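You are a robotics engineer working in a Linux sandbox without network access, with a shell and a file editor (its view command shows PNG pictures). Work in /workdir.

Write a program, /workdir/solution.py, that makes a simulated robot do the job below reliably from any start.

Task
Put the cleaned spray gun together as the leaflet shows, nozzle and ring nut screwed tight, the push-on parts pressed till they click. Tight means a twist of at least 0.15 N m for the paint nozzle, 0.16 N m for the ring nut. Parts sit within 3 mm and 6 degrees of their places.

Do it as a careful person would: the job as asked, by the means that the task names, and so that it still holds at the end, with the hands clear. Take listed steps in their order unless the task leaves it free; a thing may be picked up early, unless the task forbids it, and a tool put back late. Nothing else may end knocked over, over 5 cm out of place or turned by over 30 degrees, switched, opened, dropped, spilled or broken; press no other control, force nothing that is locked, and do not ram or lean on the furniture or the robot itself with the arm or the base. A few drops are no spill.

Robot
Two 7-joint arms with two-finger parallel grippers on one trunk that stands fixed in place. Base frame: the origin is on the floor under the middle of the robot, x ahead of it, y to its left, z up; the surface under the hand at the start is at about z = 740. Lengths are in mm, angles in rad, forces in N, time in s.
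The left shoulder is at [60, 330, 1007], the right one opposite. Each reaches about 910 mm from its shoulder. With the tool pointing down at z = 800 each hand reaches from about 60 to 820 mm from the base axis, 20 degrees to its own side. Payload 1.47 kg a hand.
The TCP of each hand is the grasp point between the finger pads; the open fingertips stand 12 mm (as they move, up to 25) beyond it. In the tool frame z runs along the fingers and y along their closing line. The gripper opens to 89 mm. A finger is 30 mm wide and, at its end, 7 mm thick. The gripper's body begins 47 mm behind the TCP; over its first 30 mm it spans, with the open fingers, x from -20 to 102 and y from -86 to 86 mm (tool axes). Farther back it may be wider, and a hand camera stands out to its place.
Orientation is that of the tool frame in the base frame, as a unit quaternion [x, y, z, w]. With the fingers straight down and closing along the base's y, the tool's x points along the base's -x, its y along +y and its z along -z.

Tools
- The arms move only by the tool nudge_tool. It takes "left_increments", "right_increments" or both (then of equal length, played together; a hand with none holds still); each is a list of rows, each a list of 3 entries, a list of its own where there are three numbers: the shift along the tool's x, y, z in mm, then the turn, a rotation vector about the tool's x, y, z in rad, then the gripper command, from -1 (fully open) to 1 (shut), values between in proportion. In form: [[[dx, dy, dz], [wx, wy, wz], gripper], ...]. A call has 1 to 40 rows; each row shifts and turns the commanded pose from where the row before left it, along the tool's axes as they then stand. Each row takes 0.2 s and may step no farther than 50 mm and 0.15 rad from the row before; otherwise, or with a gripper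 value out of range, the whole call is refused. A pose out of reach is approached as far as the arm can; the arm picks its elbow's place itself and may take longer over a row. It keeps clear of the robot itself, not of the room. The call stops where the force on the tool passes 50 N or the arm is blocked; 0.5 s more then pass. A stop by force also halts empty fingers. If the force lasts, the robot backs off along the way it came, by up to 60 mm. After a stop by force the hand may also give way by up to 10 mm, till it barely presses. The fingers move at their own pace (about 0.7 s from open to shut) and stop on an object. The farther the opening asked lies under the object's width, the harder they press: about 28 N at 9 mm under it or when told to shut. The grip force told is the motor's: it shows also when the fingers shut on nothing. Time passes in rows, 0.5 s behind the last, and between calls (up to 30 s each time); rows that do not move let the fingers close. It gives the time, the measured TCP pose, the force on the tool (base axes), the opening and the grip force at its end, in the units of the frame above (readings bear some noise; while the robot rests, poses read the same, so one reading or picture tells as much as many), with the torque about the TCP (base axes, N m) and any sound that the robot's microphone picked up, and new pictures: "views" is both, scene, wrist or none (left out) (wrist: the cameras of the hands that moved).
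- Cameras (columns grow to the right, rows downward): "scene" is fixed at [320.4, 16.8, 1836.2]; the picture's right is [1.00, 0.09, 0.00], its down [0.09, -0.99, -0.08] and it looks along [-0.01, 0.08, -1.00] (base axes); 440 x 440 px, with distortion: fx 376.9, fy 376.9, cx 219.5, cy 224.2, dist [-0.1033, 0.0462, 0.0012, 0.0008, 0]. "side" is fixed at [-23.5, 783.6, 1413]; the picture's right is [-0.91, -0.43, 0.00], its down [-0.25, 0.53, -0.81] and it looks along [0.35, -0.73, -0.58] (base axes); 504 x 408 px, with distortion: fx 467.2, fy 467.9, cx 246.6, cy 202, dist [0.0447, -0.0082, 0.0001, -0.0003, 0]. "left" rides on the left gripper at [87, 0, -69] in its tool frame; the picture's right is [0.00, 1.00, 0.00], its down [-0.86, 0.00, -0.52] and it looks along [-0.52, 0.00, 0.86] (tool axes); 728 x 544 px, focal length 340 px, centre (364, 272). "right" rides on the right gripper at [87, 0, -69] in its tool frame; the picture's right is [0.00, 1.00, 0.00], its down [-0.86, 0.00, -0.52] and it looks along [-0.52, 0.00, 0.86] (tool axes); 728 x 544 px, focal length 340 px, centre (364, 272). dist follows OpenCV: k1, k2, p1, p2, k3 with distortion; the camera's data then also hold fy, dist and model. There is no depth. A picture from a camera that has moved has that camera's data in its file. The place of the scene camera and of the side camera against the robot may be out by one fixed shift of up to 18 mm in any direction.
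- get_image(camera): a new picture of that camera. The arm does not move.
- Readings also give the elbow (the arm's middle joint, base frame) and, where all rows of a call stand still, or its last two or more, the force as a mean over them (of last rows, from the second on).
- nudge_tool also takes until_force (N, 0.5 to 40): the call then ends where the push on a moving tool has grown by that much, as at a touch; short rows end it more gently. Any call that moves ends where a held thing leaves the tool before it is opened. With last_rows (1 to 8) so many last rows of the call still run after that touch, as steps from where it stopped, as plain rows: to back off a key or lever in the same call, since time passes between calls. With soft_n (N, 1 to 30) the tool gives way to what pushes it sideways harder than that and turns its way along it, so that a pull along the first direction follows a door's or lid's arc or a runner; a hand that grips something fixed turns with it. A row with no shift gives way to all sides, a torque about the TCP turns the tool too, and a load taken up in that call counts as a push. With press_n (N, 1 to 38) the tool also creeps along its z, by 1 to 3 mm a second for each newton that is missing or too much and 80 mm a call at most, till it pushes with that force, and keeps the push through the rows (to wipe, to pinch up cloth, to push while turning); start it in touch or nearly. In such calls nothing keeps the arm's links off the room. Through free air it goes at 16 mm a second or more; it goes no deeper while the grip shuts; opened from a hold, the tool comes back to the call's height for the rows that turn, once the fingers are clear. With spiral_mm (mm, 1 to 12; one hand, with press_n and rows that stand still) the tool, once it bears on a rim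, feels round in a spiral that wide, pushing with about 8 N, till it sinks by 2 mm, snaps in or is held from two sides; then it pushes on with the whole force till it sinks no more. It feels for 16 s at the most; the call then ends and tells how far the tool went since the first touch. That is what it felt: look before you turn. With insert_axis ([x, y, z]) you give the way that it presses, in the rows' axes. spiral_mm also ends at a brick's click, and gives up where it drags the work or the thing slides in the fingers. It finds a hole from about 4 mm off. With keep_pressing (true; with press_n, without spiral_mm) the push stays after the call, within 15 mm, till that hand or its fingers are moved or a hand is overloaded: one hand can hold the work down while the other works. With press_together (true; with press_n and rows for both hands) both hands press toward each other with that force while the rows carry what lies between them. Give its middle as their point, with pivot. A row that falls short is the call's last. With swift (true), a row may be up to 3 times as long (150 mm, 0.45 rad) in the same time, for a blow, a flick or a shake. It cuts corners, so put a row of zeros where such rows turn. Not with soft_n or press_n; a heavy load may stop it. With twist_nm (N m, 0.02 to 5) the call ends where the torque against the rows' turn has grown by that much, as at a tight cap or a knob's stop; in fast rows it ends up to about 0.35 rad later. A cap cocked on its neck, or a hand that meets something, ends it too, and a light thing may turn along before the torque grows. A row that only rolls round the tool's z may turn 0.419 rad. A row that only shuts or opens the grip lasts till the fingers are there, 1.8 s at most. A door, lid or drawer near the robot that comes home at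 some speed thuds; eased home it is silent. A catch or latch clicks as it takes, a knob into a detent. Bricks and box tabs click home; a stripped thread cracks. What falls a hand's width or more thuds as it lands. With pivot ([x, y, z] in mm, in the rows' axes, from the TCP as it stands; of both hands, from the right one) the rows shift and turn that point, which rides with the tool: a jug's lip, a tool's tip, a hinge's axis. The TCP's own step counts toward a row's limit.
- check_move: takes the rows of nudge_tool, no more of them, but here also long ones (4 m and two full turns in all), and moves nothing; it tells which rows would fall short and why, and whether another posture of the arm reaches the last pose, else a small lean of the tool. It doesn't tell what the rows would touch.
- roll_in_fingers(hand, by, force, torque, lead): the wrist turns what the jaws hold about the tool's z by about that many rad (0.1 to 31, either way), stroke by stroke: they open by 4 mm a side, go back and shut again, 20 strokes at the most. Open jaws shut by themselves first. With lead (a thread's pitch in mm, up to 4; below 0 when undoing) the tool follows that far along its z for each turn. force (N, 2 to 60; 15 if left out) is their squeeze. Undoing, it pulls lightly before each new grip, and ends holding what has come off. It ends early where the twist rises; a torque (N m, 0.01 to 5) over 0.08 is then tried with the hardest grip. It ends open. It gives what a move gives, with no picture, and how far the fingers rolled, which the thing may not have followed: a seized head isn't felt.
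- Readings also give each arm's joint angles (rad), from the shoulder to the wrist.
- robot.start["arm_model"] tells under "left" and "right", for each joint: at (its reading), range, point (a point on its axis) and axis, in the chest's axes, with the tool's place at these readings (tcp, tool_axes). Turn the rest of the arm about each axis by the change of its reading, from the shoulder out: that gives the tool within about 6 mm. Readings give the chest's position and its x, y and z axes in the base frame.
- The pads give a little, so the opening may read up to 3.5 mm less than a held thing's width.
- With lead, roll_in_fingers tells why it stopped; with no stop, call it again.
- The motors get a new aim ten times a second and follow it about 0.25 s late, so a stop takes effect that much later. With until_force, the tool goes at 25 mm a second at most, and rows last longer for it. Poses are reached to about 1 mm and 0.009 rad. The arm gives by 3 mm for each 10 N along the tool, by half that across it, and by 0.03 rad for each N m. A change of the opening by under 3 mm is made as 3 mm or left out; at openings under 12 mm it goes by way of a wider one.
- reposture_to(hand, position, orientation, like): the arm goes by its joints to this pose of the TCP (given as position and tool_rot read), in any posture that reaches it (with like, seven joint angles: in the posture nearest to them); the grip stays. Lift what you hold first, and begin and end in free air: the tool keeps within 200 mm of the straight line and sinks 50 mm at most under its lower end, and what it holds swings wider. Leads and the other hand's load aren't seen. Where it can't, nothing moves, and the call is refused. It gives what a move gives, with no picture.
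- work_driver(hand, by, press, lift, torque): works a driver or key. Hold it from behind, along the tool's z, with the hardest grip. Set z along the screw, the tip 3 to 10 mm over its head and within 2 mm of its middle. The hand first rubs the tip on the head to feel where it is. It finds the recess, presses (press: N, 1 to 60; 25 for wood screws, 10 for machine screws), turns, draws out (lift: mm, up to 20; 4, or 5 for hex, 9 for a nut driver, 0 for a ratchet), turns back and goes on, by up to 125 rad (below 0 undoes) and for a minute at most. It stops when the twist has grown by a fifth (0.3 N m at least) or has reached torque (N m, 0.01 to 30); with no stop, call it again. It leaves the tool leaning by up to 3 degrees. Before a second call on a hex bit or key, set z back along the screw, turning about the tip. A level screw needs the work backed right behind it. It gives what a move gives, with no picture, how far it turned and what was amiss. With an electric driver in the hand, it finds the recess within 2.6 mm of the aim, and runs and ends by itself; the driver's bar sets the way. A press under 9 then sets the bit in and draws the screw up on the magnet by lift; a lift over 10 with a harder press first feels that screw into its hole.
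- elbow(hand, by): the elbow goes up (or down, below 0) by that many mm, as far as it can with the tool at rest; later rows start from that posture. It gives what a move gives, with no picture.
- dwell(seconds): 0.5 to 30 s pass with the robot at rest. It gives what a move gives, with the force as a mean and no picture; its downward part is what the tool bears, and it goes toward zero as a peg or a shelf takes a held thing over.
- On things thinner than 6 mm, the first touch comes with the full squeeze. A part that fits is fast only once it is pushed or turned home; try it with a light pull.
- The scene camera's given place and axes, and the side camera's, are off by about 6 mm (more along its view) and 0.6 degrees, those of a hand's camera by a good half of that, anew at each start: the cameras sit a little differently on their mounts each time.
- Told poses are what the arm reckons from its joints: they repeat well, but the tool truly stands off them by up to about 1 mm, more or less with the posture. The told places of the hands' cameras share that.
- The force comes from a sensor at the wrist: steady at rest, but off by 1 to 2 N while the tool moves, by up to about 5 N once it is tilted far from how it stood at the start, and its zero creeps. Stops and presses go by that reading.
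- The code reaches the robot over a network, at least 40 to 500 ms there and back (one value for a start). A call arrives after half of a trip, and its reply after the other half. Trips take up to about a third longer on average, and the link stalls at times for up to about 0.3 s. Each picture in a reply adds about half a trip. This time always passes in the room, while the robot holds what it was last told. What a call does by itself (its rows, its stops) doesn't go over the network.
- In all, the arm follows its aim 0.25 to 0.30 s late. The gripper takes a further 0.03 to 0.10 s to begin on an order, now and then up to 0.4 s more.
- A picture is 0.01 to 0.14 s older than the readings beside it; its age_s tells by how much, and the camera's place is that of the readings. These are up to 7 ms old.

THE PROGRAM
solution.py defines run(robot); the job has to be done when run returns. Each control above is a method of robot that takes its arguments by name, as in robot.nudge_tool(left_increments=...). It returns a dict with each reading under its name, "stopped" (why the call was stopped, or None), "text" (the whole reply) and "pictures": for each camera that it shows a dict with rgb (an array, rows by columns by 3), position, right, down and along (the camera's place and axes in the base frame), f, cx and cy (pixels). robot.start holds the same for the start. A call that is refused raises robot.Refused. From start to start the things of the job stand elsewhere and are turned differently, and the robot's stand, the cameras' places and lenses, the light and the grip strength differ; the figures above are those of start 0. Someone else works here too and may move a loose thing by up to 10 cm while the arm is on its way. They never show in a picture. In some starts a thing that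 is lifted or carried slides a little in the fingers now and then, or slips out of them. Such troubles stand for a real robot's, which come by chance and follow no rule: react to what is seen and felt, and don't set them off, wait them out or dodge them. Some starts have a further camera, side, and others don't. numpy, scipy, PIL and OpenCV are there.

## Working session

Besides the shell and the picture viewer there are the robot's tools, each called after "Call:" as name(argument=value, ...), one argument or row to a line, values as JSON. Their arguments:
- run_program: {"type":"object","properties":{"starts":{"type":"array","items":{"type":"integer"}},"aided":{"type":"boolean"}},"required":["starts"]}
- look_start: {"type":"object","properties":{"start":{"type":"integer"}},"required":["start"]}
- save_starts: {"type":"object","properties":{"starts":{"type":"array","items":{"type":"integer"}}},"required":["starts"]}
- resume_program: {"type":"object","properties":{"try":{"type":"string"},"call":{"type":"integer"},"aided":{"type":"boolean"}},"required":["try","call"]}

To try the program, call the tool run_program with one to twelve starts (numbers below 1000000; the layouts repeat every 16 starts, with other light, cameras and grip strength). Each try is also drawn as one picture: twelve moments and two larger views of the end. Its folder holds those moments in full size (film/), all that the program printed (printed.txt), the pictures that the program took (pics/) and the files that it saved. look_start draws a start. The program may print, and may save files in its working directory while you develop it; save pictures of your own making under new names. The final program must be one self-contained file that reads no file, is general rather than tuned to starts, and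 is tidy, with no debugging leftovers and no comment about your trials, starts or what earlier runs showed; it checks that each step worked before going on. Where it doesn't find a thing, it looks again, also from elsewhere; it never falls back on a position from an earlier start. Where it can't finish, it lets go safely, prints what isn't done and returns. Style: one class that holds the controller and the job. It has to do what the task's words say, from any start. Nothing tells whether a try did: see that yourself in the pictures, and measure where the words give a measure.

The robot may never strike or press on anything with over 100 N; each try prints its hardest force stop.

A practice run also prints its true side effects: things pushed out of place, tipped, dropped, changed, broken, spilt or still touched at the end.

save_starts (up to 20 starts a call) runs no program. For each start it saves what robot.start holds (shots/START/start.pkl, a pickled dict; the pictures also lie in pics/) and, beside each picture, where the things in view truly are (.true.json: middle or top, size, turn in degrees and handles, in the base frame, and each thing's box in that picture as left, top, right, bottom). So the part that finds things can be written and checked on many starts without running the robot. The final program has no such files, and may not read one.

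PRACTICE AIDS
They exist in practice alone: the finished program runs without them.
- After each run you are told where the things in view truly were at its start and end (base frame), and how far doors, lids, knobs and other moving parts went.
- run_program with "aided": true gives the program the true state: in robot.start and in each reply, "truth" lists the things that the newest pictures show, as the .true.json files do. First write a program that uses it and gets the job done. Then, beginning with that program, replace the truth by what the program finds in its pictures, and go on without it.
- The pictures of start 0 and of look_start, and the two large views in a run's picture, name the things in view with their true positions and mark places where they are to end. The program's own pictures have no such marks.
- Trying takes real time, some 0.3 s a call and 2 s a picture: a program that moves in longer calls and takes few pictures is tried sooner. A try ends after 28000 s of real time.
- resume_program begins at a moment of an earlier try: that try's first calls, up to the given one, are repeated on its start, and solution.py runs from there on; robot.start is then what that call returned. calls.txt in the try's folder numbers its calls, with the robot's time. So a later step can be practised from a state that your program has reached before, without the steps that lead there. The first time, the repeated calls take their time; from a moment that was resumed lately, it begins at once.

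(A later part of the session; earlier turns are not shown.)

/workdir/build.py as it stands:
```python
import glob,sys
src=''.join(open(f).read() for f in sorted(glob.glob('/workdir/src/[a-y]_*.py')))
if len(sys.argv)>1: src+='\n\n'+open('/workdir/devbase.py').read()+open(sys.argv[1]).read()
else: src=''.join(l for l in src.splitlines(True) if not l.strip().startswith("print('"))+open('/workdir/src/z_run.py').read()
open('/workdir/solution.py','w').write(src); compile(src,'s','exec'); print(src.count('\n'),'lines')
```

```bash
cd /workdir && sed -n 1130,1570p solution.py
```

```text
            resting = lowered(name, way, floor)
            if abs(resting[2, 3] - way[2, 3]) < 7:
                yield resting, tilt
                if tilt < 0.1 and overhang(name, resting, floor)[0] > -3:
                    yield tipped(name, resting, floor), 0.04

    def locate(self, name, pose, views):
        """The pose of a part that lies about as given, and the views' support for it, less if it couldn't rest so."""
        shape, cover, floor = PARTS[name].shape, self.cover(name), self.ground()
        if name == CAP:
            pose = horns_found(pose, views)
        pose = fit(shape, pose, views, (4, 4, 1, 0.1, 0.1, 0.15), cover, (4, 3, 2))
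        found = []
        for resting, tilt in self.resting_poses(name, pose):
            resting = fit(shape, resting, views, (4, 4, 0.1, tilt, tilt, 0.1), cover, (3, 2, 1.5))
            doubt = 0.03 * (tilt == 0.1 and abs(resting[2, 2]) > 0.8)
            doubt += 0.12 * (not rests(name, resting, floor) and not self.in_holder(name, resting))
            found.append((resting, support(shape, resting, views, cover)[0] - doubt))
        if not found:
            pose = fit(shape, pose, views, (4, 4, 4, 0.15, 0.15, 0.15), cover)
            found.append((pose, support(shape, pose, views, cover)[0] - 0.1))
        return max(found, key=lambda item: item[1])

    def spots(self, names, views):
        """For each part, the places on the bench at which the views agree best on its colour."""
        grid = np.stack(np.meshgrid(np.arange(-228, 350, 3.0), np.arange(-398, 560, 3.0), 16), -1)[:, :, 0]
        points = apply(self.gun, grid.reshape(-1, 3))
        cover = hull(self.cover(), 2) + placed(SCREWS + NEIGHBOURS, self.gun) + self.leaflet
        votes, voters = np.zeros((len(names), len(points))), np.full(len(points), 0.3)
        for view in views:
            weights = 1 - norm(points[:, :2] - view["pose"][:2, 3], axis=1) / 330
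            near = np.flatnonzero(weights > 0)
            pixels = project(view, points[near])[0]
            seen = in_sight(view, onto_level(view, pixels, self.gun[2, 3] + 2), cover, 20)
            near, pixels = near[seen], pixels[seen]
            voters[near] += weights[near]
            votes[:, near] += weights[near] * [tinted(view, TINTS[name], pixels) for name in names]
        found = {}
        for name, shares in zip(names, votes / voters):
            size = radius_of(name) + max(radius_of(name), length_of(name) / 2)
            least = 0.02 if TINTS[name] is GREY else 0.1
            found[name] = points[peaks(shares.reshape(grid.shape[:2]) ** 2, size / 9, 11, least)]
        return found

    def perches(self, name, views):
        """The places on the gun at which the views agree best on a part's colour."""
        grid = np.stack(np.meshgrid(np.arange(-80, 60, 4.0), np.arange(-190, 100, 4.0), np.arange(24, 190, 4.0)), -1)
        points = apply(self.gun, grid.reshape(-1, 3))
        gaps = distances(packed(self.obstacles(name)), points, 40)
        near = np.flatnonzero((gaps > 3) & (gaps < 40))
        votes, voters = np.zeros(len(points)), np.ones(len(points))
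        for view in views:
            seen = near[in_sight(view, points[near], self.cover(name))]
            voters[seen] += 1
            votes[seen] += tinted(view, TINTS[name], project(view, points[seen])[0])
        return points[peaks((votes / voters).reshape(grid.shape[:3]) ** 4, 1.5, 7, 0.1)]

    def guesses(self, name, spot):
        """The poses in which a part may lie about a spot; by the gun's base, both on it and beside it."""
        floors = [self.ground()]
        if distances(packed(placed(GUN_REST[:1], self.gun)), spot[None], 25)[0] < 25:
            floors.append(packed(placed(TABLE + MATS, self.gun)))
        return [lowered(name, shifted(attitude, spot - apply(attitude, skin(name))[:, 2].min() * UP), floor)
                for floor in floors for attitude in attitudes(name)]

    def recognise(self, name, guesses, views):
        """How well the nearest views show a part near one of the guesses, in outline and colour, and its pose."""
        shape, middle = PARTS[name].shape, middle_of(name, guesses[0])
        cover = [solid for solid in self.cover(name) if distances(packed([solid]), middle[None], 110)[0] < 110]
        around = middle + surface([block((-12, -12, 12), (12, 12, 13))], 12)
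        views = sorted(views, key=lambda view: norm(view["pose"][:2, 3] - middle[:2])
                       + 300 * (1 - in_sight(view, around, cover, 30).mean()))[:3]
        reach = 10 + max(length_of(name), 2 * radius_of(name)) / 8
        swept = [sweep(shape[:1], guess, views, reach, cover) for guess in guesses]
        others, table = packed(self.obstacles(name)[len(hull(GUN[:4])):]), packed(placed(TABLE, self.gun))
        last = self.gun @ PARTS[name].seat if self.strayed[name] is None else self.strayed[name]
        found = [(0.0, guesses[0])]
        for guess, _ in sorted(swept, key=lambda item: -item[1])[:3] + swept[:1]:
            pose, score = self.locate(name, guess, views)
            pose = right_way_round(name, pose, last, views)
            points = apply(pose, skin(name))
            seen, share = sum(in_sight(view, points, cover).mean() for view in views), overlap(name, pose, views, cover)
            borne = distances(table, middle_of(name, pose)[None] * (1, 1, 0) + (TABLE_HEIGHT - 20) * UP, 1)[0] < 0
            free = distances(others, points, 1).min() > -3
            if borne and free and seen > 0.5 and (share > 0.1 or TINTS[name] is GREY):
                found.append((score + share / 2 + 0.04 * (pose[2, 2] > 0.8), pose))
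        return max(found, key=lambda item: item[0])

    def overlook(self, hand, point):
        """A view of the bench from high over a point, or as near to that as the arm and the leaflet allow."""
        x, y, _ = self.gun[:3, 3]
        eye = np.clip(point[0], 322, x + 190), np.clip(point[1], y - 330, y + 400), TABLE_HEIGHT + 320
        tool = pointing_down((0, 0, 0), 0, np.interp(eye[0], (322, 400), (0, LOOKING)))
        with suppress(Setback):
            self.travel(hand, shifted(tool, eye - (tool @ MOUNT)[:3, 3]))
        if self.opening[hand] < OPEN:
            self.grip(hand, OPEN)
        view = self.look(hand)
        table = apply(self.gun, list(product(range(-220, 150, 12), range(-390, 440, 12), [0])))
        table = table[in_sight(view, table, placed(GUN + GUN_REST + MATS, self.gun))]
        if len(table) > 20:
            self.grey[hand] = np.median(sample(view["rgb"], project(view, table)[0]), axis=0)
            view["tints"] = tints(view, self.grey[hand])
        return view

    def miss(self, name, pose):
        """Note that a part isn't where it was thought to be."""
        self.loose.pop(name, None)
        self.strayed[name] = pose
        self.misses.append((name, middle_of(name, pose)))
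        self.failed.append((self.hand, self.tool(self.hand)))

    def times_missed(self, name, pose):
        return sum(other == name and norm(place - middle_of(name, pose)) < 12 for other, place in self.misses)

    def watch(self, view, point):
        """See that the loose parts round a point are still in their places."""
        moved = []
        for name, pose in self.loose.items():
            near = norm(middle_of(name, pose) - point) < 200
            if near and self.doubted.count(name) < 2:
                cover = self.cover(name)
                if in_sight(view, apply(pose, skin(name)), cover, 30).mean() > 0.6:
                    score = slide(PARTS[name].shape, pose, view, 4, cover=cover)[1]
                    moved += [name] * int(score < (0.15 if name == "valve spring" else 0.26))
        if moved:
            self.strayed.update({name: self.loose.pop(name) for name in moved})
            self.doubted += moved
            self.search()
            raise Setback("something has been moved")

    def identify(self, views):
        """Find missing parts in some views; parts of one colour share out the places so that they suit best."""
        def candidate(name, guesses):
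            score, pose = self.recognise(name, guesses, views)
            return score - 0.08 * self.times_missed(name, pose), name, pose

        def merit(choice):
            places = [middle_of(name, pose) for _, name, pose in choice if pose is not None]
            return sum(score for score, _, _ in choice) - sum(norm(a - b) < 20 for a, b in combinations(places, 2))

        def accept(choice):
            for _, name, pose in sorted(choice, key=lambda item: item[0]):
                if pose is not None:
                    self.loose[name] = pose
                    self.strayed.pop(name, None)

        unmoved = [candidate(name, [pose]) for name, pose in self.strayed.items() if pose is not None]
        unmoved += [candidate(name, [self.gun @ pose]) for name, pose in IN_HOLDER.items() if name in self.strayed]
        accept([item for item in unmoved if item[0] > 0.8])
        for grey in (False, True):
            names = [name for name in self.strayed if (TINTS[name] is GREY) == grey]
            spots = self.spots(names, views) if names else {}
            for tint in dict.fromkeys(TINTS[name] for name in names):
                options = [[(0.45, name, None)] + [item for item in unmoved if item[1] == name]
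                           + [candidate(name, self.guesses(name, spot)) for spot in spots[name]]
                           for name in names if TINTS[name] == tint]
                accept(max(product(*options), key=merit))

    def lookouts(self):
        """Yield lists of points to look down from: round the last known places, then over the whole bench."""
        if all(pose is not None for pose in self.strayed.values()):
            yield [middle_of(name, pose) + offset for name, pose in self.strayed.items()
                   for offset in ((80, 0, 0), (-50, 80, 0), (-50, -80, 0))]
        yield apply(self.gun, list(product((120, -110), (400, 250, 100, -80, -250), [0])))
        yield apply(self.gun, list(product((190, 10, -170), (330, 170, 10, -160, -330), [0])))

    def search(self):
        """Look for the missing parts, ever more widely."""
        for points in self.lookouts():
            if not self.strayed:
                return
            order = sorted(points, key=lambda point: point[1], reverse=self.hand == "left")
            self.identify([self.overlook("left" if point[1] > 120 else "right" if point[1] < -120 else self.hand, point)
                           for point in order])

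    def search_gun(self, name):
        """Look for a part that has fallen on the gun and come to rest there."""
        views = [self.overlook(self.hand, point)
                 for point in apply(self.gun, [(80, -20, 0), (-50, -110, 0), (-50, 90, 0)])]
        views += self.views_round(self.hand, apply(self.gun, (0, 0, 100)))
        found = [(0.56, None)]
        for spot in self.perches(name, views):
            guesses = [shifted(attitude, spot - down * UP) for attitude in attitudes(name) for down in (0, 7, 14)]
            score, pose = self.recognise(name, guesses, views)
            found.append((score - 0.08 * self.times_missed(name, pose), pose))
        return max(found, key=lambda item: item[0])[1]

    # ------------------------------------------------------------ planning

    def floor(self):
        return placed(TABLE + MATS + HOLDERS + GUN_REST[:1], self.gun)

    def obstacles(self, without=None):
        shape = placed(hull(GUN[:4]) + GUN_REST[1:] + NEIGHBOURS, self.gun) + self.leaflet
        for name, pose in {**self.loose, **self.fitted}.items():
            if name != without:
                shape += placed(hull(PARTS[name].shape), pose)
        return shape

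    def awkwardness(self, hand, tool):
        """A cost for a leaning tool, a wrist near its stop or the shoulder, a reach across, and a pose that failed."""
        lean = lean_of(tool)
        twist = np.degrees(abs(wrap(lean_and_azimuth(tool)[1] - self.bearing(hand, tool))))
        folded = 280 - norm(self.wrist(hand, tool))
        failed = sum(other == hand and norm(old[:3, 3] - tool[:3, 3]) < 70 and norm(turn_of(inv(old) @ tool)) < 0.35
                     for other, old in self.failed)
        return (lean / 12 + (lean / 35) ** 2 + twist / 300 + (max(twist - 110, 0) / 25) ** 2 + 3 * failed
                + max(overreach(hand, tool[:3, 3]) + 50, 0) / 150 + (max(folded, 0) / 35) ** 2)

    def seatings(self, hand, name, held):
        """Yield (cost, tool pose) for letting go of a held part on the gun, cheapest first."""
        part = PARTS[name]
        seat = self.gun @ part.seat @ frame((0, 0, part.short))
        poses = [seat, seat @ frame(turn=np.pi * UP)] if name == CAP else spun(seat)
        tools = [pose @ inv(held) for pose in poses]
        solids = packed(self.obstacles(name) + self.floor())

        def cost(tool):
            way = [shifted(tool, back * seat[:3, 2]) for back in (16 if name == GASKET else 5, part.lead + 15)]
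            return crowding(clearance(solids, way + [backed(tool, RETREAT)], part.width + 8)), tool

        return cheapest([(self.awkwardness(hand, tool), tool) for tool in tools if lean_of(tool) < 100], cost)

    def free_spot(self, hand, name):
        """A level place on the bench with room all round, not too far across for a hand."""
        spots = apply(self.gun, [(x, y, 0) for x in range(-160, 121, 20) for y in range(-320, 401, 20)])
        around = (spots[:, None] + (length_of(name) / 2 + 25) * circle(12) + 40 * UP).reshape(-1, 3)
        heights = 40 - distances(packed(self.floor()), around, 45).reshape(len(spots), -1)
        room = distances(packed(self.obstacles(name) + placed(HOLDERS, self.gun)), spots + 20 * UP, 90)
        way = 0.03 * norm(spots - self.gun[:3, 3], axis=1) + 0.3 * np.maximum(overreach(hand, spots) - 120, 0)
        best = (room - 50 * np.ptp(heights, axis=1) - way).argmax()
        return spots[best] + heights[best].max() * UP

    def layings(self, hand, name, held, spot):
        """Yield (cost, tool pose) for setting a held part down at a spot, as near to its seat's bearing as may be."""
        part = PARTS[name]
        radius, length = radius_of(name), length_of(name)
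        poses = [frame(spot + radius * UP, (0, 0, yaw)) @ frame(turn=(np.pi / 2, 0, 0)) @ frame(-length / 2 * UP)
                 for yaw in radians(np.arange(0, 360, 45))] if name != SEAL else []
        poses += [frame(spot)] if name not in (GASKET, TUBE) else []
        solids, floor = packed(self.obstacles(name) + placed(HOLDERS, self.gun)), packed(self.floor())
        seat_axis, options = (self.gun @ part.seat)[:3, 2], []
        for pose in poses:
            guess = (14 if self.laid_down else 2) * angle_between(pose[:3, 2], seat_axis)
            if seat_axis[2] - pose[2, 2] > 0.5:    # it will have to be taken slantwise, from its top end
                again = pointing_down(spot + 10 * UP, np.arctan2(-pose[1, 2], -pose[0, 2]), 0.8)
                guess += min(crowding(clearance(solids, [backed(again, 25), backed(again, 70)], part.width + 10)), 6)
            tools = [turned_pose @ inv(held) for turned_pose in spun(pose)]
            options += [(guess + self.awkwardness(hand, tool), tool) for tool in tools if tool[2, 2] < -0.45]

        def cost(tool):
            if clearance(floor, [shifted(tool, UP)], part.width + 6) < 0:
                return np.inf, None
            return crowding(clearance(solids, [tool, backed(tool, RETREAT)], part.width + 10)), tool

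        return cheapest(options, cost)

    def lift(self, name, tool, pose, solids):
        """The cost and the shifts of the freest way to lift a part: off its seat, or up and back along the tool."""
        if self.over_its_seat(name, pose):
            seat = self.gun @ PARTS[name].seat
            return 0, [max(PARTS[name].lead + 6 - (inv(seat) @ pose)[2, 3], 3) * seat[:3, 2]]
        load, ways = apply(pose, skin(name))[::5], []
        for rise in (12, 3, 25):
            shifts = [rise * UP - back * tool[:3, 2] for back in (0, 10, 20, 35, 55)]
            gap = distances(solids, (load + np.array(shifts)[:, None]).reshape(-1, 3), 2).min()
            room = clearance(solids, [shifted(tool, by) for by in shifts[1:]], PARTS[name].width)
            room = min(room, max(6 + 2 * gap, 1.5))
            ways.append((crowding(room), len(ways), shifts[::4]))
            if room > 7:
                break
        return min(ways)[::2]

    def grasps(self, name, direct):
        """Yield (cost, (hand, grasp, hold, goal)) for a loose part, best first; goal: on the gun if direct."""
        part, pose = PARTS[name], self.loose[name]
        shape = self.obstacles(name) + ([] if self.in_holder(name, pose) else placed(HOLDERS, self.gun))
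        solids, floor, everything = packed(shape), packed(self.floor()), packed(shape + self.floor())
        middle = middle_of(name, pose)[None]
        spots = {} if direct else {hand: self.free_spot(hand, name) for hand in HANDS}

        @lru_cache(None)
        def onward(hand, held):
            held = np.reshape(held, (4, 4))
            goals = self.seatings(hand, name, held) if direct else self.layings(hand, name, held, spots[hand])
            return next(goals, (np.inf, None))

        def cost(option):
            hand, slant, turned_pose = option
            index = firmest_hold(name, turned_pose, slant, everything, direct)
            if index is None:
                return np.inf, None
            held, firmness = holds(name, slant)[0][index], holds(name, slant)[1][index]
            tool = turned_pose @ inv(held)
            hover = backed(tool, HOVER)
            way = [backed(tool, by) for by in (0, 20, 40)] + [shifted(hover, up * UP) for up in (0, 40, 80, 140)]
            extra = crowding(clearance(solids, way, part.width + 10))
            if extra == np.inf or clearance(floor, [backed(tool, 4)], part.width + 10) < 1:
                return np.inf, None
            extra += self.lift(name, tool, turned_pose, everything)[0]
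            extra += 8 * (1 - firmness) + 3 * hidden(shape, middle, (hover @ MOUNT)[:3, 3])[0]
            extra += 30 * ((tool @ MOUNT)[2, 3] < middle[0, 2] + 20)
            held = inv(tool) @ pose if name == CAP else held
            further, goal = onward(hand, tuple(held.flat))
            return extra + further, (hand, tool, held, goal)

        options = []
        for slant in (0, 180, 30, 38) if name == GASKET else range(-90, 91, 15) if direct else range(-180, 180, 15):
            for turned_pose in spun(pose):
                tool = turned_pose @ inv(holds(name, slant)[0][0])
                if lean_of(tool) < 62:
                    options += [(self.awkwardness(hand, tool), (hand, slant, turned_pose)) for hand in HANDS]
        return cheapest(options, cost)

    def plan_pick(self, name):
        """The hand, its pose and its hold for taking a part, and whether that hold can put it on the gun; or None."""
        limits = (40, 55, 60) if self.laid_down or name == SEAL else (16, 30, 60)
        for direct, limit in zip((True, False, True), limits):
            for cost, (hand, tool, held, goal) in islice(self.grasps(name, direct), 25):
                if cost > limit:
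                    break
                self.take_over(hand)
                hover = backed(tool, HOVER)
                way = [raised(hover, HIGH), hover, tool, raised(tool, HIGH), raised(goal, HIGH), goal]
                if self.reachable(hand, way + [backed(goal, RETREAT + 15)]):
                    return hand, tool, held, direct
        cost, hand, tool = self.any_grip(name)
        return (hand, tool, inv(tool) @ self.loose[name], False) if cost < 50 else None

    def handiest(self, hands, name, tools, width):
        """The cost, hand and pose of the best of some (cost, tool pose) pairs that is in reach."""
        solids, floor = packed(self.obstacles(name)), packed(self.floor())
        options = []
        for cost, tool in tools:
            cost += min(crowding(clearance(solids, [shifted(tool, 3 * UP)], width)), 99)
            cost += 99 * (clearance(floor, [shifted(tool, UP)], width) < 0)
            options += [(cost + self.awkwardness(hand, tool), hand, tool) for hand in hands]
        options.sort(key=lambda option: option[0])
        for cost, hand, tool in options[:12]:
            self.take_over(hand)
            if cost > 50 or self.reachable(hand, [raised(tool, HIGH), tool]):
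                return cost, hand, tool
        return min(options, key=lambda option: option[0], default=(np.inf, None, None))

    def from_above(self, hands, name, point, width, azimuths=radians(np.arange(0, 360, 15)), leans=((0, 0, 0),)):
        """The cost, hand and pose of the handiest tool whose fingers are lowest at a point."""
        tools = []
        for azimuth, lean in product(azimuths, leans):
            tool = frame(turn=lean) @ pointing_down((0, 0, 0), azimuth)
            tips = apply(tool, fingertip_edges(width))
            tools.append((0, shifted(tool, point - tips[tips[:, 2] < tips[:, 2].min() + 1].mean(0))))
        return self.handiest(hands, name, tools, width)

    def any_grip(self, name):
        """The cost, hand and pose for carrying a part into the open: from above if it stands, else by its ends."""
        pose, floor, width = self.loose[name], packed(self.floor()), length_of(name) + 10
        if abs(pose[2, 2]) > 0.98 and name not in (SEAL, GASKET):
            point = apply(pose, np.mean(PARTS[name].zone) * UP) - 3 * UP
            return self.from_above(HANDS, name, point, PARTS[name].width + 10)
        if abs(pose[2, 2]) > 0.3 or width > OPEN:
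            return np.inf, None, None
        along = np.arctan2(pose[1, 2], pose[0, 2])
        tips = np.vstack([fingertip_edges(length_of(name)), fingertip_edges(width)])
        places = np.array(list(product(range(-22, 23), [0], range(-8, 5))))
        outside = norm(np.maximum(np.stack([abs(places[:, 0]) - 11, 4 - places[:, 2]]), 0), axis=0)
        order = [i for i in np.argsort(outside) if outside[i] < radius_of(name) + 1]
        tools = []
        for side, lean in product((-1, 1), radians(np.arange(-60, 61, 10))):
            turn = frame(middle_of(name, pose), along * UP) @ frame(turn=(lean, 0, 0))
            tool = backed(turn @ pointing_down((0, 0, 0), side * np.pi / 2), fingertip(length_of(name)))
            clear = (i for i in order if distances(floor, apply(tool, tips + places[i]), 2).min() > 1.2)
            tools += [(2 * outside[i], tool @ frame(places[i])) for i in islice(clear, 1)]
        return self.handiest(HANDS, name, tools, width)

    def way_out(self, name, tool):
        """The level shift that drags a part farthest from what hems it in, or None."""
        points = apply(self.loose[name], skin(name))
        middle, floor = points.mean(0), packed(self.floor())
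        steps = [(kind, at, figures) for kind, at, figures in self.floor()
                 if apply(at, bounds(kind, figures)[1])[2] > points[:, 2].min() + 3]
        solids = packed(self.obstacles(name) + steps)
        ways = []
        for by in 45 * circle(16):
            gaps = [distances(solids, points + share * by, 20).min() for share in np.linspace(0, 1, 6)]
            if (min(gaps) > min(gaps[0], 2) - 0.2 and distances(floor, middle[None] + 2 * by, 50)[0] < 50
                    and clearance(solids, [shifted(tool, by / 2), shifted(tool, by)], 0) > 2):
                ways.append((gaps[-1] + distances(solids, middle[None] + by + 90 * UP, 150)[0] / 2, len(ways), by))
        return max(ways, default=[None])[-1]

    def route(self, hand, goal):
        """Waypoints to a goal, by the lowest height at which the hand and its load clear everything."""
        start, hold = self.aim[hand], self.hold
        solids = packed(self.obstacles() + self.floor())
        load = apply(hold.pose, surface(PARTS[hold.name].shape, 6)) if hold else np.zeros((1, 3))

        def room(tool):
            return clearance(solids, [tool], self.width(hand), distances(solids, apply(tool, load), 15).min())

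        needed = min(room(start), room(goal)) - 1
        for height in TABLE_HEIGHT + np.arange(135, 340, 25):
            waypoints = [raised(start, height), raised(goal, height), goal]
            if all(room(tool) >= needed for tool in self.path(hand, waypoints, 25, 0.2)):
                break
        return waypoints

    def take_over(self, hand):
        """Give the work to a hand, unwound if its wrist has bent over, and get the other out of its way."""
        self.park(HANDS[hand == "left"])
        if self.reading[hand + "_joint angles"][5] < 0 and not self.hold:
            self.park(hand)
        self.hand = hand

    def go(self, hand, waypoints):
        """Move through free air; an empty hand that falls short is sent to its parking place, to set out afresh."""
        if not self.move(hand, waypoints, 40):
            self.failed.append((hand, waypoints[-1]))
            if not self.reading["stopped"] and not self.hold:
                self.move(hand, [backed(self.aim[hand], 30)], 15)
                self.park(hand)
            raise Setback("the hand didn't get there")

    def travel(self, hand, goal):
        """Go to a pose by a clear route; where the arm falls short, it sets out afresh from its parking place."""
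        self.take_over(hand)
        if not self.move(hand, self.route(hand, goal), 40):
            if self.reading["stopped"]:
                raise Setback("the hand was stopped on its way")
            self.park(hand)
            self.go(hand, self.route(hand, goal))

    # ------------------------------------------------------------ taking and holding

    def approach(self, hand, name, tool, width):
        """Come up to a grasp, looking at the part on the way; gives the grasp as the part really lies."""
        pose = planned = self.loose[name]
        views = [self.overlook(hand, middle_of(name, pose))]
        self.watch(views[0], pose[:3, 3])
        self.grip(hand, width)
        for back in (HOVER, 25):
            self.go(hand, self.route(hand, backed(tool, back)) if back == HOVER else [backed(tool, back)])
```

```bash
cd /workdir && sed -n 1570,2140p solution.py
```

```text
            self.go(hand, self.route(hand, backed(tool, back)) if back == HOVER else [backed(tool, back)])
            views.append(self.look(hand))
            self.watch(views[-1], pose[:3, 3])
            cover = self.cover(name)
            starts = pose, sweep(PARTS[name].shape, pose, views, 7.5, cover)[0]
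            found = [self.locate(name, start, views) for start in starts]
            if name not in ENDS_ALIKE and name not in DARK_BAND:
                other_way, score = self.locate(name, reversed_pose(name, found[1][0]), views)
                found.append((other_way, score - 0.02))
            self.loose[name] = max(found, key=lambda item: item[1] + overlap(name, item[0], views, cover) / 2)[0]
            tool, pose = onto(pose, self.loose[name]) @ tool, self.loose[name]
            if norm(pose[:3, 3] - planned[:3, 3]) > 5 or angle_between(pose[:3, 2], planned[:3, 2]) > 0.15:
                raise Setback("it doesn't lie as planned")
        return tool

    def pick(self, name):
        """Take a loose part, if need be in a hold that only serves to lay it down another way."""
        part, pose = PARTS[name], self.loose[name]
        free = not self.in_holder(name, pose) and not self.over_its_seat(name, pose)
        plan = None if free and self.times_missed(name, pose) == 2 else self.plan_pick(name)
        if plan is None and free:
            return self.drag_out(name)
        if plan is None:
            self.miss(name, pose)
            raise Setback("there is no way to take it")
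        hand, tool, held, direct = plan
        self.loose[name] = tool @ held
        by_ends = abs(held[1, 2]) > 0.7
        width = (length_of(name) if by_ends else part.width) + 10
        lift = self.lift(name, tool, self.loose[name], packed(self.obstacles(name) + self.floor()))[1]
        if self.over_its_seat(name, self.loose[name]):
            self.take_over(hand)
            self.grip(hand, width)
            self.go(hand, self.route(hand, backed(tool, HOVER)) + [backed(tool, 20)])
        else:
            tool = self.approach(hand, name, tool, width)
        if name == GASKET and free and by_ends:    # it sags on its rim
            tool = backed(tool, -1.2 * (1 + self.times_missed(name, pose)))
        if not self.move(hand, [tool], 4, until_force=3):
            self.miss(name, self.loose[name])
            raise Setback("the fingers met something")
        if name == GASKET and not by_ends:    # lying flat, it holds only if its whole wall is gripped
            self.touch_down(hand, 0.4)
        self.close_on(hand, name, held)
        self.tries = 3 * direct
        if not self.move(hand, [shifted(self.aim[hand], by) for by in lift], 3 if name == SEAL else 12):
            raise Setback("it can't be lifted")
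        self.held_in(self.look(hand))

    def touch_down(self, hand, spare):
        """Lower the fingertips till they meet the bench, and lift them again by a little."""
        self.move(hand, [shifted(self.aim[hand], -7 * UP)], 0.6, until_force=2)
        self.look(hand)
        self.move(hand, [shifted(self.aim[hand], spare * UP)])

    def drag_out(self, name):
        """Draw a part that can't be gripped where it lies into the open, with the fingertips on top of it."""
        points = apply(self.loose[name], skin(name))
        crest = points[points[:, 2] > points[:, 2].max() - 1]
        top = (crest.mean(0) + crest[distances(packed(self.obstacles(name)), crest, 90).argmax()]) / 2
        cost, hand, tool = self.from_above(HANDS, name, top, 0, leans=np.vstack([0 * UP, 0.45 * circle(8)]))
        by = self.way_out(name, tool) if cost < 50 else None
        if by is not None:
            tool = shifted(tool, (self.approach(hand, name, tool, 0) - tool)[:3, 3])
        pose = self.loose[name]
        self.miss(name, pose)
        if by is None:
            raise Setback("there is no way to take it")
        if not self.move(hand, [shifted(tool, 4 * UP), shifted(tool, -np.ptp(points[:, 2]) * UP)], 1.5, until_force=2):
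            self.shift(hand, -2 * UP)
            self.move(hand, [shifted(self.aim[hand], by)], 3, until_force=15)
            self.strayed[name] = shifted(pose, by)
        self.move(hand, [backed(self.aim[hand], 6), backed(self.aim[hand], RETREAT)], 5)

    def close_on(self, hand, name, held):
        """Grip a part and see how it sits, while the floor still vouches for its height."""
        part = PARTS[name]
        for width in (part.width - 4.5,) if name == SEAL else (part.width - 3, 0):
            self.grip(hand, width)
        view = self.look(hand)
        expected = inv(view["tool"]) @ self.loose[name]
        grip, axis = np.mean(part.zone) * UP, expected[:3, 2]
        middle = apply(expected, grip) * (1, 0, 1) + apply(held, grip) * (0, 1, 0)
        squared = axis * ((0, 1, 0) if abs(held[1, 2]) > 0.7 else (1, name == SEAL, 1))
        expected = frame(middle, swing(axis, squared)) @ frame(turn=turn_of(expected)) @ frame(-grip)
        cover = self.cover(name)
        pose = fit(part.shape, view["tool"] @ expected, [view], (1, 0.5, 0.05, 0.005, 0.005, 0.02), cover,
                   axes=view["tool"][:3, :3])
        pose = inv(view["tool"]) @ pose
        self.hold = Hold(name, pose, *self.in_fingers(name, pose, view, cover))
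        del self.loose[name]
        self.check_grip()

    def check_grip(self):
        """Give the held part up if it has left the fingers."""
        if self.width(self.hand) < 2.5 or self.reading[self.hand + "_grasp_force"] < 2:
            hold, self.hold = self.hold, None
            self.miss(hold.name, self.tool(self.hand) @ hold.pose)
            raise Setback("it isn't in the fingers")

    def in_fingers(self, name, guess, view, cover=()):
        """A held part's pose in the tool frame as one view gives it, and the view's support for that."""
        shape, axes = PARTS[name].shape, view["tool"][:3, :3]
        leeway = 2, 0.5, 2, 0.1 if name == SEAL else 0.01, 0.15, 0.1 if name == CAP else 0.02
        starts = view["tool"] @ guess, slide(shape, view["tool"] @ guess, view, 10, axes[:, 0], cover)[0]
        fits = [fit(shape, start, [view], leeway, cover, (5, 4, 3, 2, 1.5, 1.5), axes, starts[0]) for start in starts]
        return max(((inv(view["tool"]) @ pose, support(shape, pose, [view], cover)[0]) for pose in fits),
                   key=lambda item: item[1])

    def held_in(self, view):
        """Where the held part is; follows it if the view shows that it has slid in the fingers."""
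        self.check_grip()
        hold = self.hold
        name, part, cover = hold.name, PARTS[hold.name], self.cover(hold.name)
        stayed = support(part.shape, view["tool"] @ hold.seen, [view], cover)[0]
        seen, score = self.in_fingers(name, hold.seen, view, cover)
        if score < min(0.3, 0.7 * hold.score):
            grip = apply(hold.seen, np.mean(part.zone) * UP)
            guesses = [frame(grip + (x, 0, z), (0, turn, 0)) @ frame(-grip) @ hold.seen
                       for x in (-8, 0, 8) for z in (-8, 0, 8) for turn in radians(np.arange(-30, 31, 15))]
            slid = [slide(part.shape, view["tool"] @ guess, view, 14, view["tool"][:3, 0], cover) for guess in guesses]
            fits = [self.in_fingers(name, inv(view["tool"]) @ pose, view, cover)
                    for pose, _ in sorted(slid, key=lambda item: -item[1])[:4]]
            best = max(fits, key=lambda item: item[1])
            seen, score = best if best[1] > max(score + 0.12, 0.38) else (seen, score)
        if score > stayed + 0.06:
            self.hold = Hold(name, seen @ inv(hold.seen) @ hold.pose, seen, hold.score)
        return view["tool"] @ self.hold.pose

    def let_go(self, hand):
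        """Open the fingers and draw back."""
        name, pose = self.hold.name, self.tool(hand) @ self.hold.pose
        self.grip(hand, max(PARTS[name].width, self.width(hand)) + (7 if name == GASKET else 9))
        self.hold, self.strayed[name] = None, pose
        self.move(hand, [backed(self.aim[hand], RETREAT)], 15)

    def lay_down(self, hand):
        """Set the held part down on a free spot."""
        name = self.hold.name
        spot = self.free_spot(hand, name)
        ways = (tool for _, tool in islice(self.layings(hand, name, self.hold.pose, spot), 12)
                if self.reachable(hand, self.route(hand, tool)))
        as_it_is = frame(turn=turn_of(self.aim[hand]))
        lowest = min(apply(as_it_is @ self.hold.pose, skin(name))[:, 2].min(), -30)
        tool = next(ways, shifted(as_it_is, spot - lowest * UP))
        self.travel(hand, shifted(tool, 25 * UP))
        pose = self.held_in(self.look(hand))
        gap = min(apply(pose, skin(name))[:, 2].min() - spot[2], 60)
        self.move(hand, [shifted(self.aim[hand], -(gap + 15) * UP)], 1.5, until_force=3)
        self.let_go(hand)
        self.laid_down = True

    # ------------------------------------------------------------ putting on

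    def seat_in(self, view, name, load):
        """The seat of a part as a view shows the gun; the stem's is wherever the spring has come to stand."""
        shape, cover = list(GUN), placed(GUN_REST, self.gun) + load
        for other, pose in self.fitted.items():
            if other == TUBE:
                shape += placed(PARTS[other].shape, PARTS[other].seat)
            else:
                cover += placed(PARTS[other].shape, pose)
        gun = fit(shape, self.gun, [view], (1, 1, 0.2, 0.002, 0.002, 0.002), cover, (4, 3, 2, 1.5))
        seat = gun @ PARTS[name].seat
        if name == "valve stem":
            top = apply(self.fitted["valve spring"], length_of("valve spring") * UP)
            seat = shifted(seat, (top - self.gun[:3, 3]) * (1, 1, 0))
        return seat

    def bring(self, hand):
        """Carry the held part to its seat's axis."""
        name, part = self.hold.name, PARTS[self.hold.name]
        axis = (self.gun @ part.seat)[:3, 2]
        for _, tool in islice(self.seatings(hand, name, self.hold.pose), 12):
            goal = shifted(tool, (part.lead + 16 - part.short) * axis)
            if self.reachable(hand, self.route(hand, goal) + [tool, backed(tool, RETREAT + 15)]):
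                return self.travel(hand, goal)
        self.lay_down(hand)
        raise Setback("it can't be put on as it is held")

    def line_up(self, hand):
        """Set the held part square to its seat and just clear of the gun; gives the seat."""
        name, part, planned = self.hold.name, PARTS[self.hold.name], self.hold.pose
        for _ in range(5):
            view = self.look(hand)
            pose = self.held_in(view)
            if angle_between(planned[:3, 2], self.hold.pose[:3, 2]) > 0.2 and name != SEAL:
                raise Setback("it has turned in the fingers")
            seat = self.seat_in(view, name, placed(part.shape, pose))
            goal = seat @ frame((0, 0, part.lead + 4))
            if name == GASKET:    # it is hung on a little high, so that the finger clears the flange
                goal = shifted(goal, max(PINCH[2, 3] + 0.5 - self.hold.pose[2, 3], 0.5) * -view["tool"][:3, 2])
            correction = onto(pose, goal)
            if name == CAP:
                yaw = wrap(turn_of(inv(goal) @ correction @ pose)[2], np.pi)
                correction = goal @ frame(turn=-yaw * UP) @ inv(goal) @ correction
            self.go(hand, [correction @ self.aim[hand]])
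            if norm(goal[:3, 3] - pose[:3, 3]) < 1.0:
                break
        return seat

    def height(self, hand, seat):
        """How far the held part is over its seat."""
        return (inv(seat) @ self.tool(hand) @ self.hold.pose)[2, 3]

    def insert(self, hand, seat):
        """Lead the held part in till it bears, feeling for the way where it lands on a rim; tells whether it is in."""
        name, part, axis = self.hold.name, PARTS[self.hold.name], seat[:3, 2]
        goal = shifted(self.aim[hand], (part.short - 2 - self.height(hand, seat)) * axis)
        self.move(hand, [goal], 1.0, until_force=3 if name == SEAL else 7)
        self.held_in(self.look(hand))
        if self.height(hand, seat) > part.guided:
            self.call("nudge_tool", **{hand + "_increments": self.rows(hand, [np.eye(4)] * 3)}, press_n=10,
                      spiral_mm=4, insert_axis=(-axis @ self.aim[hand][:3, :3]).tolist())
            pose = self.held_in(self.look(hand))
            if name == TUBE:
                self.move(hand, [onto(pose, frame(pose[:3, 3], turn_of(seat))) @ self.aim[hand]], 2)
        return self.height(hand, seat) <= part.guided

    def push(self, hand, way, force):
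        """Push along a direction, step by step, till a click or the force is reached, and ease off."""
        start, at, unloaded = self.aim[hand], self.tool(hand)[:3, 3], self.force(hand)
        gone = 0.0
        for _ in range(25):
            pushing = (unloaded - self.force(hand)) @ way
            if self.clicked or pushing > force or gone > 9 or not self.shift(hand, 1.3 * way):
                break
            gone = (self.tool(hand)[:3, 3] - at) @ way
        self.move(hand, [shifted(start, (gone - 0.5) * way)], 5)

    def put_on(self, hand):
        """Put the held part on the gun and see that it sits there, or lay it down if this hold won't do."""
        name = self.hold.name
        if not self.tries:
            return self.lay_down(hand)
        self.tries -= 1
        if name != SEAL:
            self.bring(hand)
        seat = self.line_up(hand)
        went_on = self.insert(hand, seat)
        if went_on and name in (TUBE, STRAINER):
            self.push(hand, -seat[:3, 2], 26)
            went_on = self.clicked or self.tries < 2
        if not went_on and not self.clicked:
            back = PARTS[name].lead + 12 - self.height(hand, seat)
            self.move(hand, [shifted(self.aim[hand], back * seat[:3, 2])], 5)
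            raise Setback("it doesn't go on")
        self.let_go(hand)
        self.check_seat(hand, name, leeway_of(name))

    def on_seat(self, name, views):
        """The pose on or askew over its seat in which the views show a part best, their support, and the seat."""
        part, cover, coloured = PARTS[name], self.cover(name), TINTS[name] is not GREY and name not in DARK_BAND
        seat = self.seat_in(views[0], name, placed(part.shape, self.gun @ part.seat))
        play = 1.5 if name in SLACK else 0.4
        starts = [seat @ frame(height * UP) for height in np.arange(0, max(part.guided, leeway_of(name)) + 6, 3.0)]
        starts += [horns_found(seat, views)] if name == CAP else []
        poses = [fit(part.shape, start, views, (play, play, 3, 0.04, 0.04, 0.1), cover, axes=seat[:3, :3])
                 for start in starts]
        for pose in askew(name, seat, views) if coloured and len(views) > 1 else []:
            for _ in range(2):
                pose = fit(part.shape, pose, views, (1.5, 1.5, 2, 0.1, 0.1, 0.1), cover)
            poses.append(pose)
        due = {"valve spring": 0.45, STRAINER: 0.1}.get(name, 0.6)
        scores = [support(part.shape, pose, views, cover)[0] - 0.003 * (inv(seat) @ pose)[2, 3]
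                  - 0.8 * max(due - colour_share(name, pose, views, cover), 0) for pose in poses]
        return poses[np.argmax(scores)], max(scores), seat

    def check_seat(self, hand, name, leeway):
        """See that a part is on its seat, or no more than the leeway over it; in doubt, look from two more sides."""
        views = [self.look(hand)]
        while True:
            pose, score, seat = self.on_seat(name, views)
            miss = inv(seat) @ pose
            sits = is_seated(name, miss, leeway)
            if len(views) > 1 or sits and score > 0.42 and name != SEAL:
                break
            views += self.views_round(hand, middle_of(name, seat))
        self.fitted.pop(name, None)
        self.strayed.pop(name, None)
        if score > 0.3 and sits:
            self.fitted[name] = pose
            return
        (self.loose if score > 0.36 else self.strayed)[name] = pose
        raise Setback("it doesn't sit in its place")

    def views_round(self, hand, point):
        """Two slanting views of a point on the gun, from either side."""
        views = []
        for azimuth in self.bearing(hand, pointing_down(point, 0)) + radians([-65, 65]):
            tool = pointing_down(point, azimuth) @ frame((0, 0, -70))
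            self.travel(hand, raised(tool, self.gun[2, 3] + 215))
            self.grip(hand, OPEN)
            views.append(self.look(hand))
        return views

    # ------------------------------------------------------------ the seal
    # A grip squashes it flat unless something stands in its hole, and then it keeps its shape.

    def pick_seal(self):
        """Take the seal on from where it is: from its peg to the bench, from there to the stem, then to its seat."""
        pose = self.loose[SEAL]
        if self.over_its_seat(SEAL, pose):
            return self.pick(SEAL)
        middle = middle_of(SEAL, pose)
        floor = middle - distances(packed(self.floor()), middle[None], 30)[0] * UP
        cost, hand, tool = self.from_above(HANDS, SEAL, floor, 41)
        if cost < 50 and abs(pose[2, 2]) > 0.98 and middle[2] - floor[2] > 1 and not self.in_holder(SEAL, pose):
            self.thread_seal(hand, tool)
        else:
            self.free_seal(pose)

    def free_seal(self, pose):
        """Move the seal to a level place near by, in a grip too light to squash it."""
        middle, axis = middle_of(SEAL, pose), pose[:3, 2] * np.sign(pose[2, 2])
        slope = axis if axis[2] < 0.98 else self.gun[:3, 0]
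        _, hand, tool = self.from_above(HANDS, SEAL, middle - 3.5 * UP, 39, np.arctan2(slope[1], slope[0]) + (0, np.pi))
        self.approach(hand, SEAL, tool, 39)
        tool = shifted(tool, middle_of(SEAL, self.loose[SEAL]) - middle)
        solids, floor = packed(self.obstacles(SEAL) + placed(HOLDERS + SCREWS, self.gun)), packed(self.floor())
        options = []
        for step in np.vstack([42 * circle(18), 65 * circle(18)]):
            around = (middle + step) * (1, 1, 0) + 22 * circle(18) + (self.gun[2, 3] + 40) * UP
            heights = 40 - distances(floor, around, 45)
            goal = shifted(tool, step + (self.gun[2, 3] + heights.max() + 5 - middle[2]) * UP)
            room = clearance(solids, [goal, shifted(tool, step / 2 + 12 * UP)], 41)
            options.append((min(crowding(room), 50) + 5 * np.ptp(heights) + norm(step) / 15, len(options), goal))
        goal = min(options)[2]
        self.move(hand, [tool], 4, until_force=3)
        asked = 31.0
        for _ in range(8):
            self.grip(hand, asked)
            force = self.reading[hand + "_grasp_force"]
            if 0.25 < force < 1.5:
                break
            asked += 0.25 if force > 1 else -0.3
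            self.grip(hand, 37)
        lifted = shifted(self.aim[hand], 6 * UP)
        if self.move(hand, [lifted], 2):
            self.move(hand, [raised(goal, lifted[2, 3]), goal], 12)
        self.strayed[SEAL] = shifted(self.loose.pop(SEAL), self.tool(hand)[:3, 3] - tool[:3, 3])
        self.grip(hand, 39)
        self.move(hand, [backed(self.aim[hand], RETREAT)], 15)

    def thread_seal(self, hand, tool):
        """Take the seal off the bench in a firm grip, and let it go round the tip of the stem."""
        middle = middle_of(SEAL, self.loose[SEAL])
        self.approach(hand, SEAL, tool, 41)
        tool = shifted(tool, middle_of(SEAL, self.loose[SEAL]) - middle)
        self.move(hand, [shifted(tool, 4 * UP)], 4, until_force=3)
        self.touch_down(hand, fingertip(SQUASHED) - fingertip(41) + 0.2)
        self.grip(hand, SQUASHED - 2.5)
        held = frame((0, 0, fingertip(SQUASHED)), (np.pi, 0, 0))
        self.hold, self.tries = Hold(SEAL, held, held, 0.0), 0
        del self.loose[SEAL]
        self.move(hand, [shifted(self.aim[hand], 10 * UP)], 2)
        self.check_grip()
        tip = apply(self.fitted["valve stem"], length_of("valve stem") * UP)
        tool = self.from_above([hand], SEAL, tip - 2.5 * UP, SQUASHED)[2]
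        self.travel(hand, shifted(tool, 15 * UP))
        self.check_grip()
        self.move(hand, [tool], 3)
        self.let_go(hand)

    # ------------------------------------------------------------ making fast

    def over_seat(self, hand, name, height, width):
        """A tool pose whose fingers end at a height on the part's axis; beside a level axis they hang down."""
        seat = self.gun @ PARTS[name].seat
        point, axis = apply(seat, height * UP), seat[:3, 2]
        if axis[2] < 0.5:
            return pointing_down(point + 15 * axis + (fingertip(width) - 7) * UP, np.arctan2(axis[1], axis[0]))
        return self.from_above([hand], name, point, width)[2]

    def press(self, hand, name, force):
        """Press a part home with the fingers."""
        axis, width = (self.gun @ PARTS[name].seat)[:3, 2], PUSH_ON[name]
        tool = self.over_seat(hand, name, length_of(name) + leeway_of(name) + 3, width)
        self.grip(hand, width)
        self.travel(hand, tool)
        self.look(hand)
        self.move(hand, [tool, shifted(tool, -(leeway_of(name) + 5) * axis)], 1.0, until_force=2.5)
        self.push(hand, -axis, force)
        self.move(hand, [shifted(self.aim[hand], 6 * axis)], 5)
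        self.move(hand, [backed(self.aim[hand], RETREAT)], 15)
        self.grip(hand, max(width, PARTS[name].width + 9))

    def screw(self, hand, name):
        """Turn a threaded part down till it is tight."""
        part, pitch = PARTS[name], PITCH[name]
        height = (inv(self.gun @ part.seat) @ self.fitted[name])[2, 3]
        tool = self.over_seat(hand, name, height + max(part.ledge[0], 1.5), part.width + 14)
        tool = shifted(tool, (fingertip(part.width) - fingertip(part.width + 14)) * UP)
        self.grip(hand, part.width + 14)
        self.travel(hand, backed(tool, RETREAT))
        seat = self.seat_in(self.look(hand), name, [])
        self.go(hand, [shifted(tool, seat[:3, 3] - (self.gun @ part.seat)[:3, 3])])
        tight = False
        for _ in range(3):
            reply = self.call("roll_in_fingers", hand=hand, by=14, force=15, torque=TIGHT, lead=pitch)
            tight = "rose to the torque" in str(reply["stopped"])
            if reply["stopped"]:
                break
        self.look(hand)
        self.opening[hand] = part.width + 14
        self.move(hand, [backed(self.aim[hand], RETREAT)], 15)
        if not tight:
            raise Setback("it doesn't get tight")

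    def take_gasket_off(self, hand):
        """Draw the gasket to the spigot's end by its rim and take it by its faces, to go on the other way round."""
        seat, width = self.gun @ PARTS[GASKET].seat, 2 * radius_of(GASKET)
        axis, tool = seat[:3, 2], self.over_seat(hand, GASKET, 1.3, width)
        self.grip(hand, width + 10)
        self.travel(hand, backed(tool, RETREAT))
        for _ in range(4):
            short = 9.3 - (inv(seat) @ self.on_seat(GASKET, [self.look(hand)])[0])[2, 3]
            if short < 1.2:
                break
            self.move(hand, [tool], 4, until_force=3)
            self.grip(hand, width - 3)
            self.move(hand, [shifted(self.aim[hand], short * axis)], 1.5, until_force=20)
            self.grip(hand, width + 10)
            self.move(hand, [backed(self.aim[hand], RETREAT), backed(tool, RETREAT)], 15)
        self.move(hand, [backed(self.aim[hand], 10)])
        tool = pointing_down(apply(seat, 14.2 * UP) + (PINCH[2, 3] - 0.9) * UP, np.arctan2(axis[0], -axis[1]))
        self.loose[GASKET] = tool @ PINCH
        self.grip(hand, 12)
        self.go(hand, [backed(tool, 25)])
        shift = self.seat_in(self.look(hand), GASKET, [])[:3, 3] - seat[:3, 3]
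        self.go(hand, [shifted(backed(tool, 12), shift)])
        self.move(hand, [shifted(tool, shift)], 1.5, until_force=3)
        self.close_on(hand, GASKET, PINCH)
        self.tries = 3
        self.go(hand, [shifted(self.aim[hand], 12 * axis)])

    def make_fast(self, hand, name):
        """Click or screw a part home, as its kind asks; one that won't click is taken off again."""
        if name == SEAL:
            self.press(hand, name, 6)
        elif name in PUSH_ON:
            for _ in range(2):
                if not self.clicked:
                    self.press(hand, name, 32)
            if not self.clicked:
                self.check_seat(hand, name, leeway_of(name))
                self.loose[name] = self.fitted.pop(name)
                if name == GASKET:
                    self.take_gasket_off(hand)
                raise Setback("it doesn't click")
        elif name in PITCH:
            self.screw(hand, name)
        else:
            return
        self.check_seat(hand, name, 2.0)

    # ------------------------------------------------------------ the job

    def set_up(self):
        """Find the gun, learn how both cameras sit, and look the bench over."""
        self.take_over("left")
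        self.grip("left", OPEN)
        for position in ((420, 100), (420, -50), (420, 300), (520, 100)):
            self.reposture("left", (*position, 1060), LOOKING)
            view = self.look("left")
            self.gun, score = self.find_gun(view)
            if score > 0.3:
                break
        else:
            raise Setback("the gun isn't in sight")
        for hand in HANDS:
            self.take_over(hand)
            self.go(hand, [pointing_down(self.gun[:3, 3] + 320 * UP, 0)])
            gun = self.calibrate(hand)
            if hand == "left":
                self.gun = gun
                self.find_leaflet(dict(view, pose=view["told"] @ self.correction[hand]))
            else:
                self.offset[hand] = self.gun[:3, 3] - gun[:3, 3]
        self.strayed = dict.fromkeys(PARTS)
        self.search()

    def find(self, name):
        """Make sure of a part's whereabouts; one that was last seen over its seat may have dropped onto it."""
        last = self.strayed.get(name)
        if last is not None and self.over_its_seat(name, last):
            self.travel(self.hand, backed(self.over_seat(self.hand, name, length_of(name), OPEN), RETREAT + 10))
            self.grip(self.hand, OPEN)
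            with suppress(Setback):
                self.check_seat(self.hand, name, leeway_of(name))
        self.search()
        if name in self.strayed:
            pose = self.search_gun(name)
            if pose is None:
                self.vain_searches += 1
                raise Setback("it isn't to be found")
            self.loose[name] = pose
            del self.strayed[name]

    def regroup(self, name):
        """After a setback: see whether the hand still has the part, and lift it clear."""
        hand = self.hand
        try:
            view = self.look(hand)
            if self.hold and name == SEAL:
                self.check_grip()
            elif self.hold:
                self.held_in(view)
        except Setback:
            self.grip(hand, max(self.width(hand), PARTS[name].width) + 9)
        if not self.hold and self.aim[hand][2, 3] < HIGH:
            self.move(hand, [backed(self.aim[hand], 30)], 15)

    def mount(self, name):
        """Get one part onto the gun and fast, each time taking the step that its state asks for."""
        self.doubted, self.misses, self.failed, self.vain_searches = [], [], [], 0
        self.laid_down = self.clicked = False
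        setback = "it takes too many steps"
        for _ in range(STEPS):
            try:
                if name in self.fitted:
                    return self.make_fast(self.hand, name)
                if self.hold:
                    self.put_on(self.hand)
                elif name in self.strayed:
                    self.find(name)
                elif name == SEAL:
                    self.pick_seal()
                else:
                    self.pick(name)
            except Setback as error:
                setback = error
                self.regroup(name)
                if self.vain_searches == 3:
                    break
        raise Setback(f"{name}: {setback}")

    def stand_clear(self):
        """Set down what is still held and take both hands away."""
        if self.hold:
            name = self.hold.name
            try:
                self.lay_down(self.hand)
            except Setback:
                self.regroup(name)
        if self.hold:
            tool = self.aim[self.hand]
            self.move(self.hand, [shifted(tool, (TABLE_HEIGHT - tool[2, 3]) * UP)], 3, until_force=3)
            self.let_go(self.hand)
        for hand in (self.hand, HANDS[self.hand == "left"]):
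            self.park(hand)

    def assemble(self):
        """Do the whole job, or as much of it as can be done, and say how far it got."""
        try:
            self.set_up()
            for name in PARTS:
                self.mount(name)
                self.done.append(name)
            print("The spray gun is put together.")
        except Setback as error:
            print(f"Stopped ({error}). Not done: {', '.join(name for name in PARTS if name not in self.done)}.")
        self.stand_clear()


def run(robot):
    Assembler(robot).assemble()
```

```bash
cd /workdir && cp solution.py tmp/final_075.py && python3 build.py tmp/full.py && grep -n "print('" src/*
```

```text
2234 lines
src/g_finding.py:163:                    print('   watch', name, '%.2f' % score)
src/g_finding.py:175:            print('   candidate', name, '%.2f' % score, middle_of(name, pose) - self.gun[:3, 3], pose[:3, 2])
src/g_finding.py:226:            print('   perch', name, '%.2f' % score, middle_of(name, pose) - self.gun[:3, 3], pose[:3, 2])
src/i_handling.py:81:            print('   pressing', self.force(hand), self.aim[hand][2, 3] - tool[2, 3], by)
src/i_handling.py:137:        print('   track stayed %.2f score %.2f' % (stayed, score))
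src/i_handling.py:230:        print('   inserted to %.1f of' % self.height(hand, seat), part.guided, self.force(hand))
src/i_handling.py:242:        print('   pushed %.1f' % gone, self.force(hand), self.clicked)
src/i_handling.py:289:            print('  seat', name, 'score %.2f height %.1f tilt %.1f' % (score, middle_of(name, miss)[2] - length_of(name) / 2, np.degrees(angle_between(miss[:3, 2], UP))), miss[:2, 3], 'yaw', np.degrees(turn_of(miss)[2]).round(1))
src/i_handling.py:433:            print('   gasket short', short)
src/j_job.py:78:                print('SETBACK', name, error)
```

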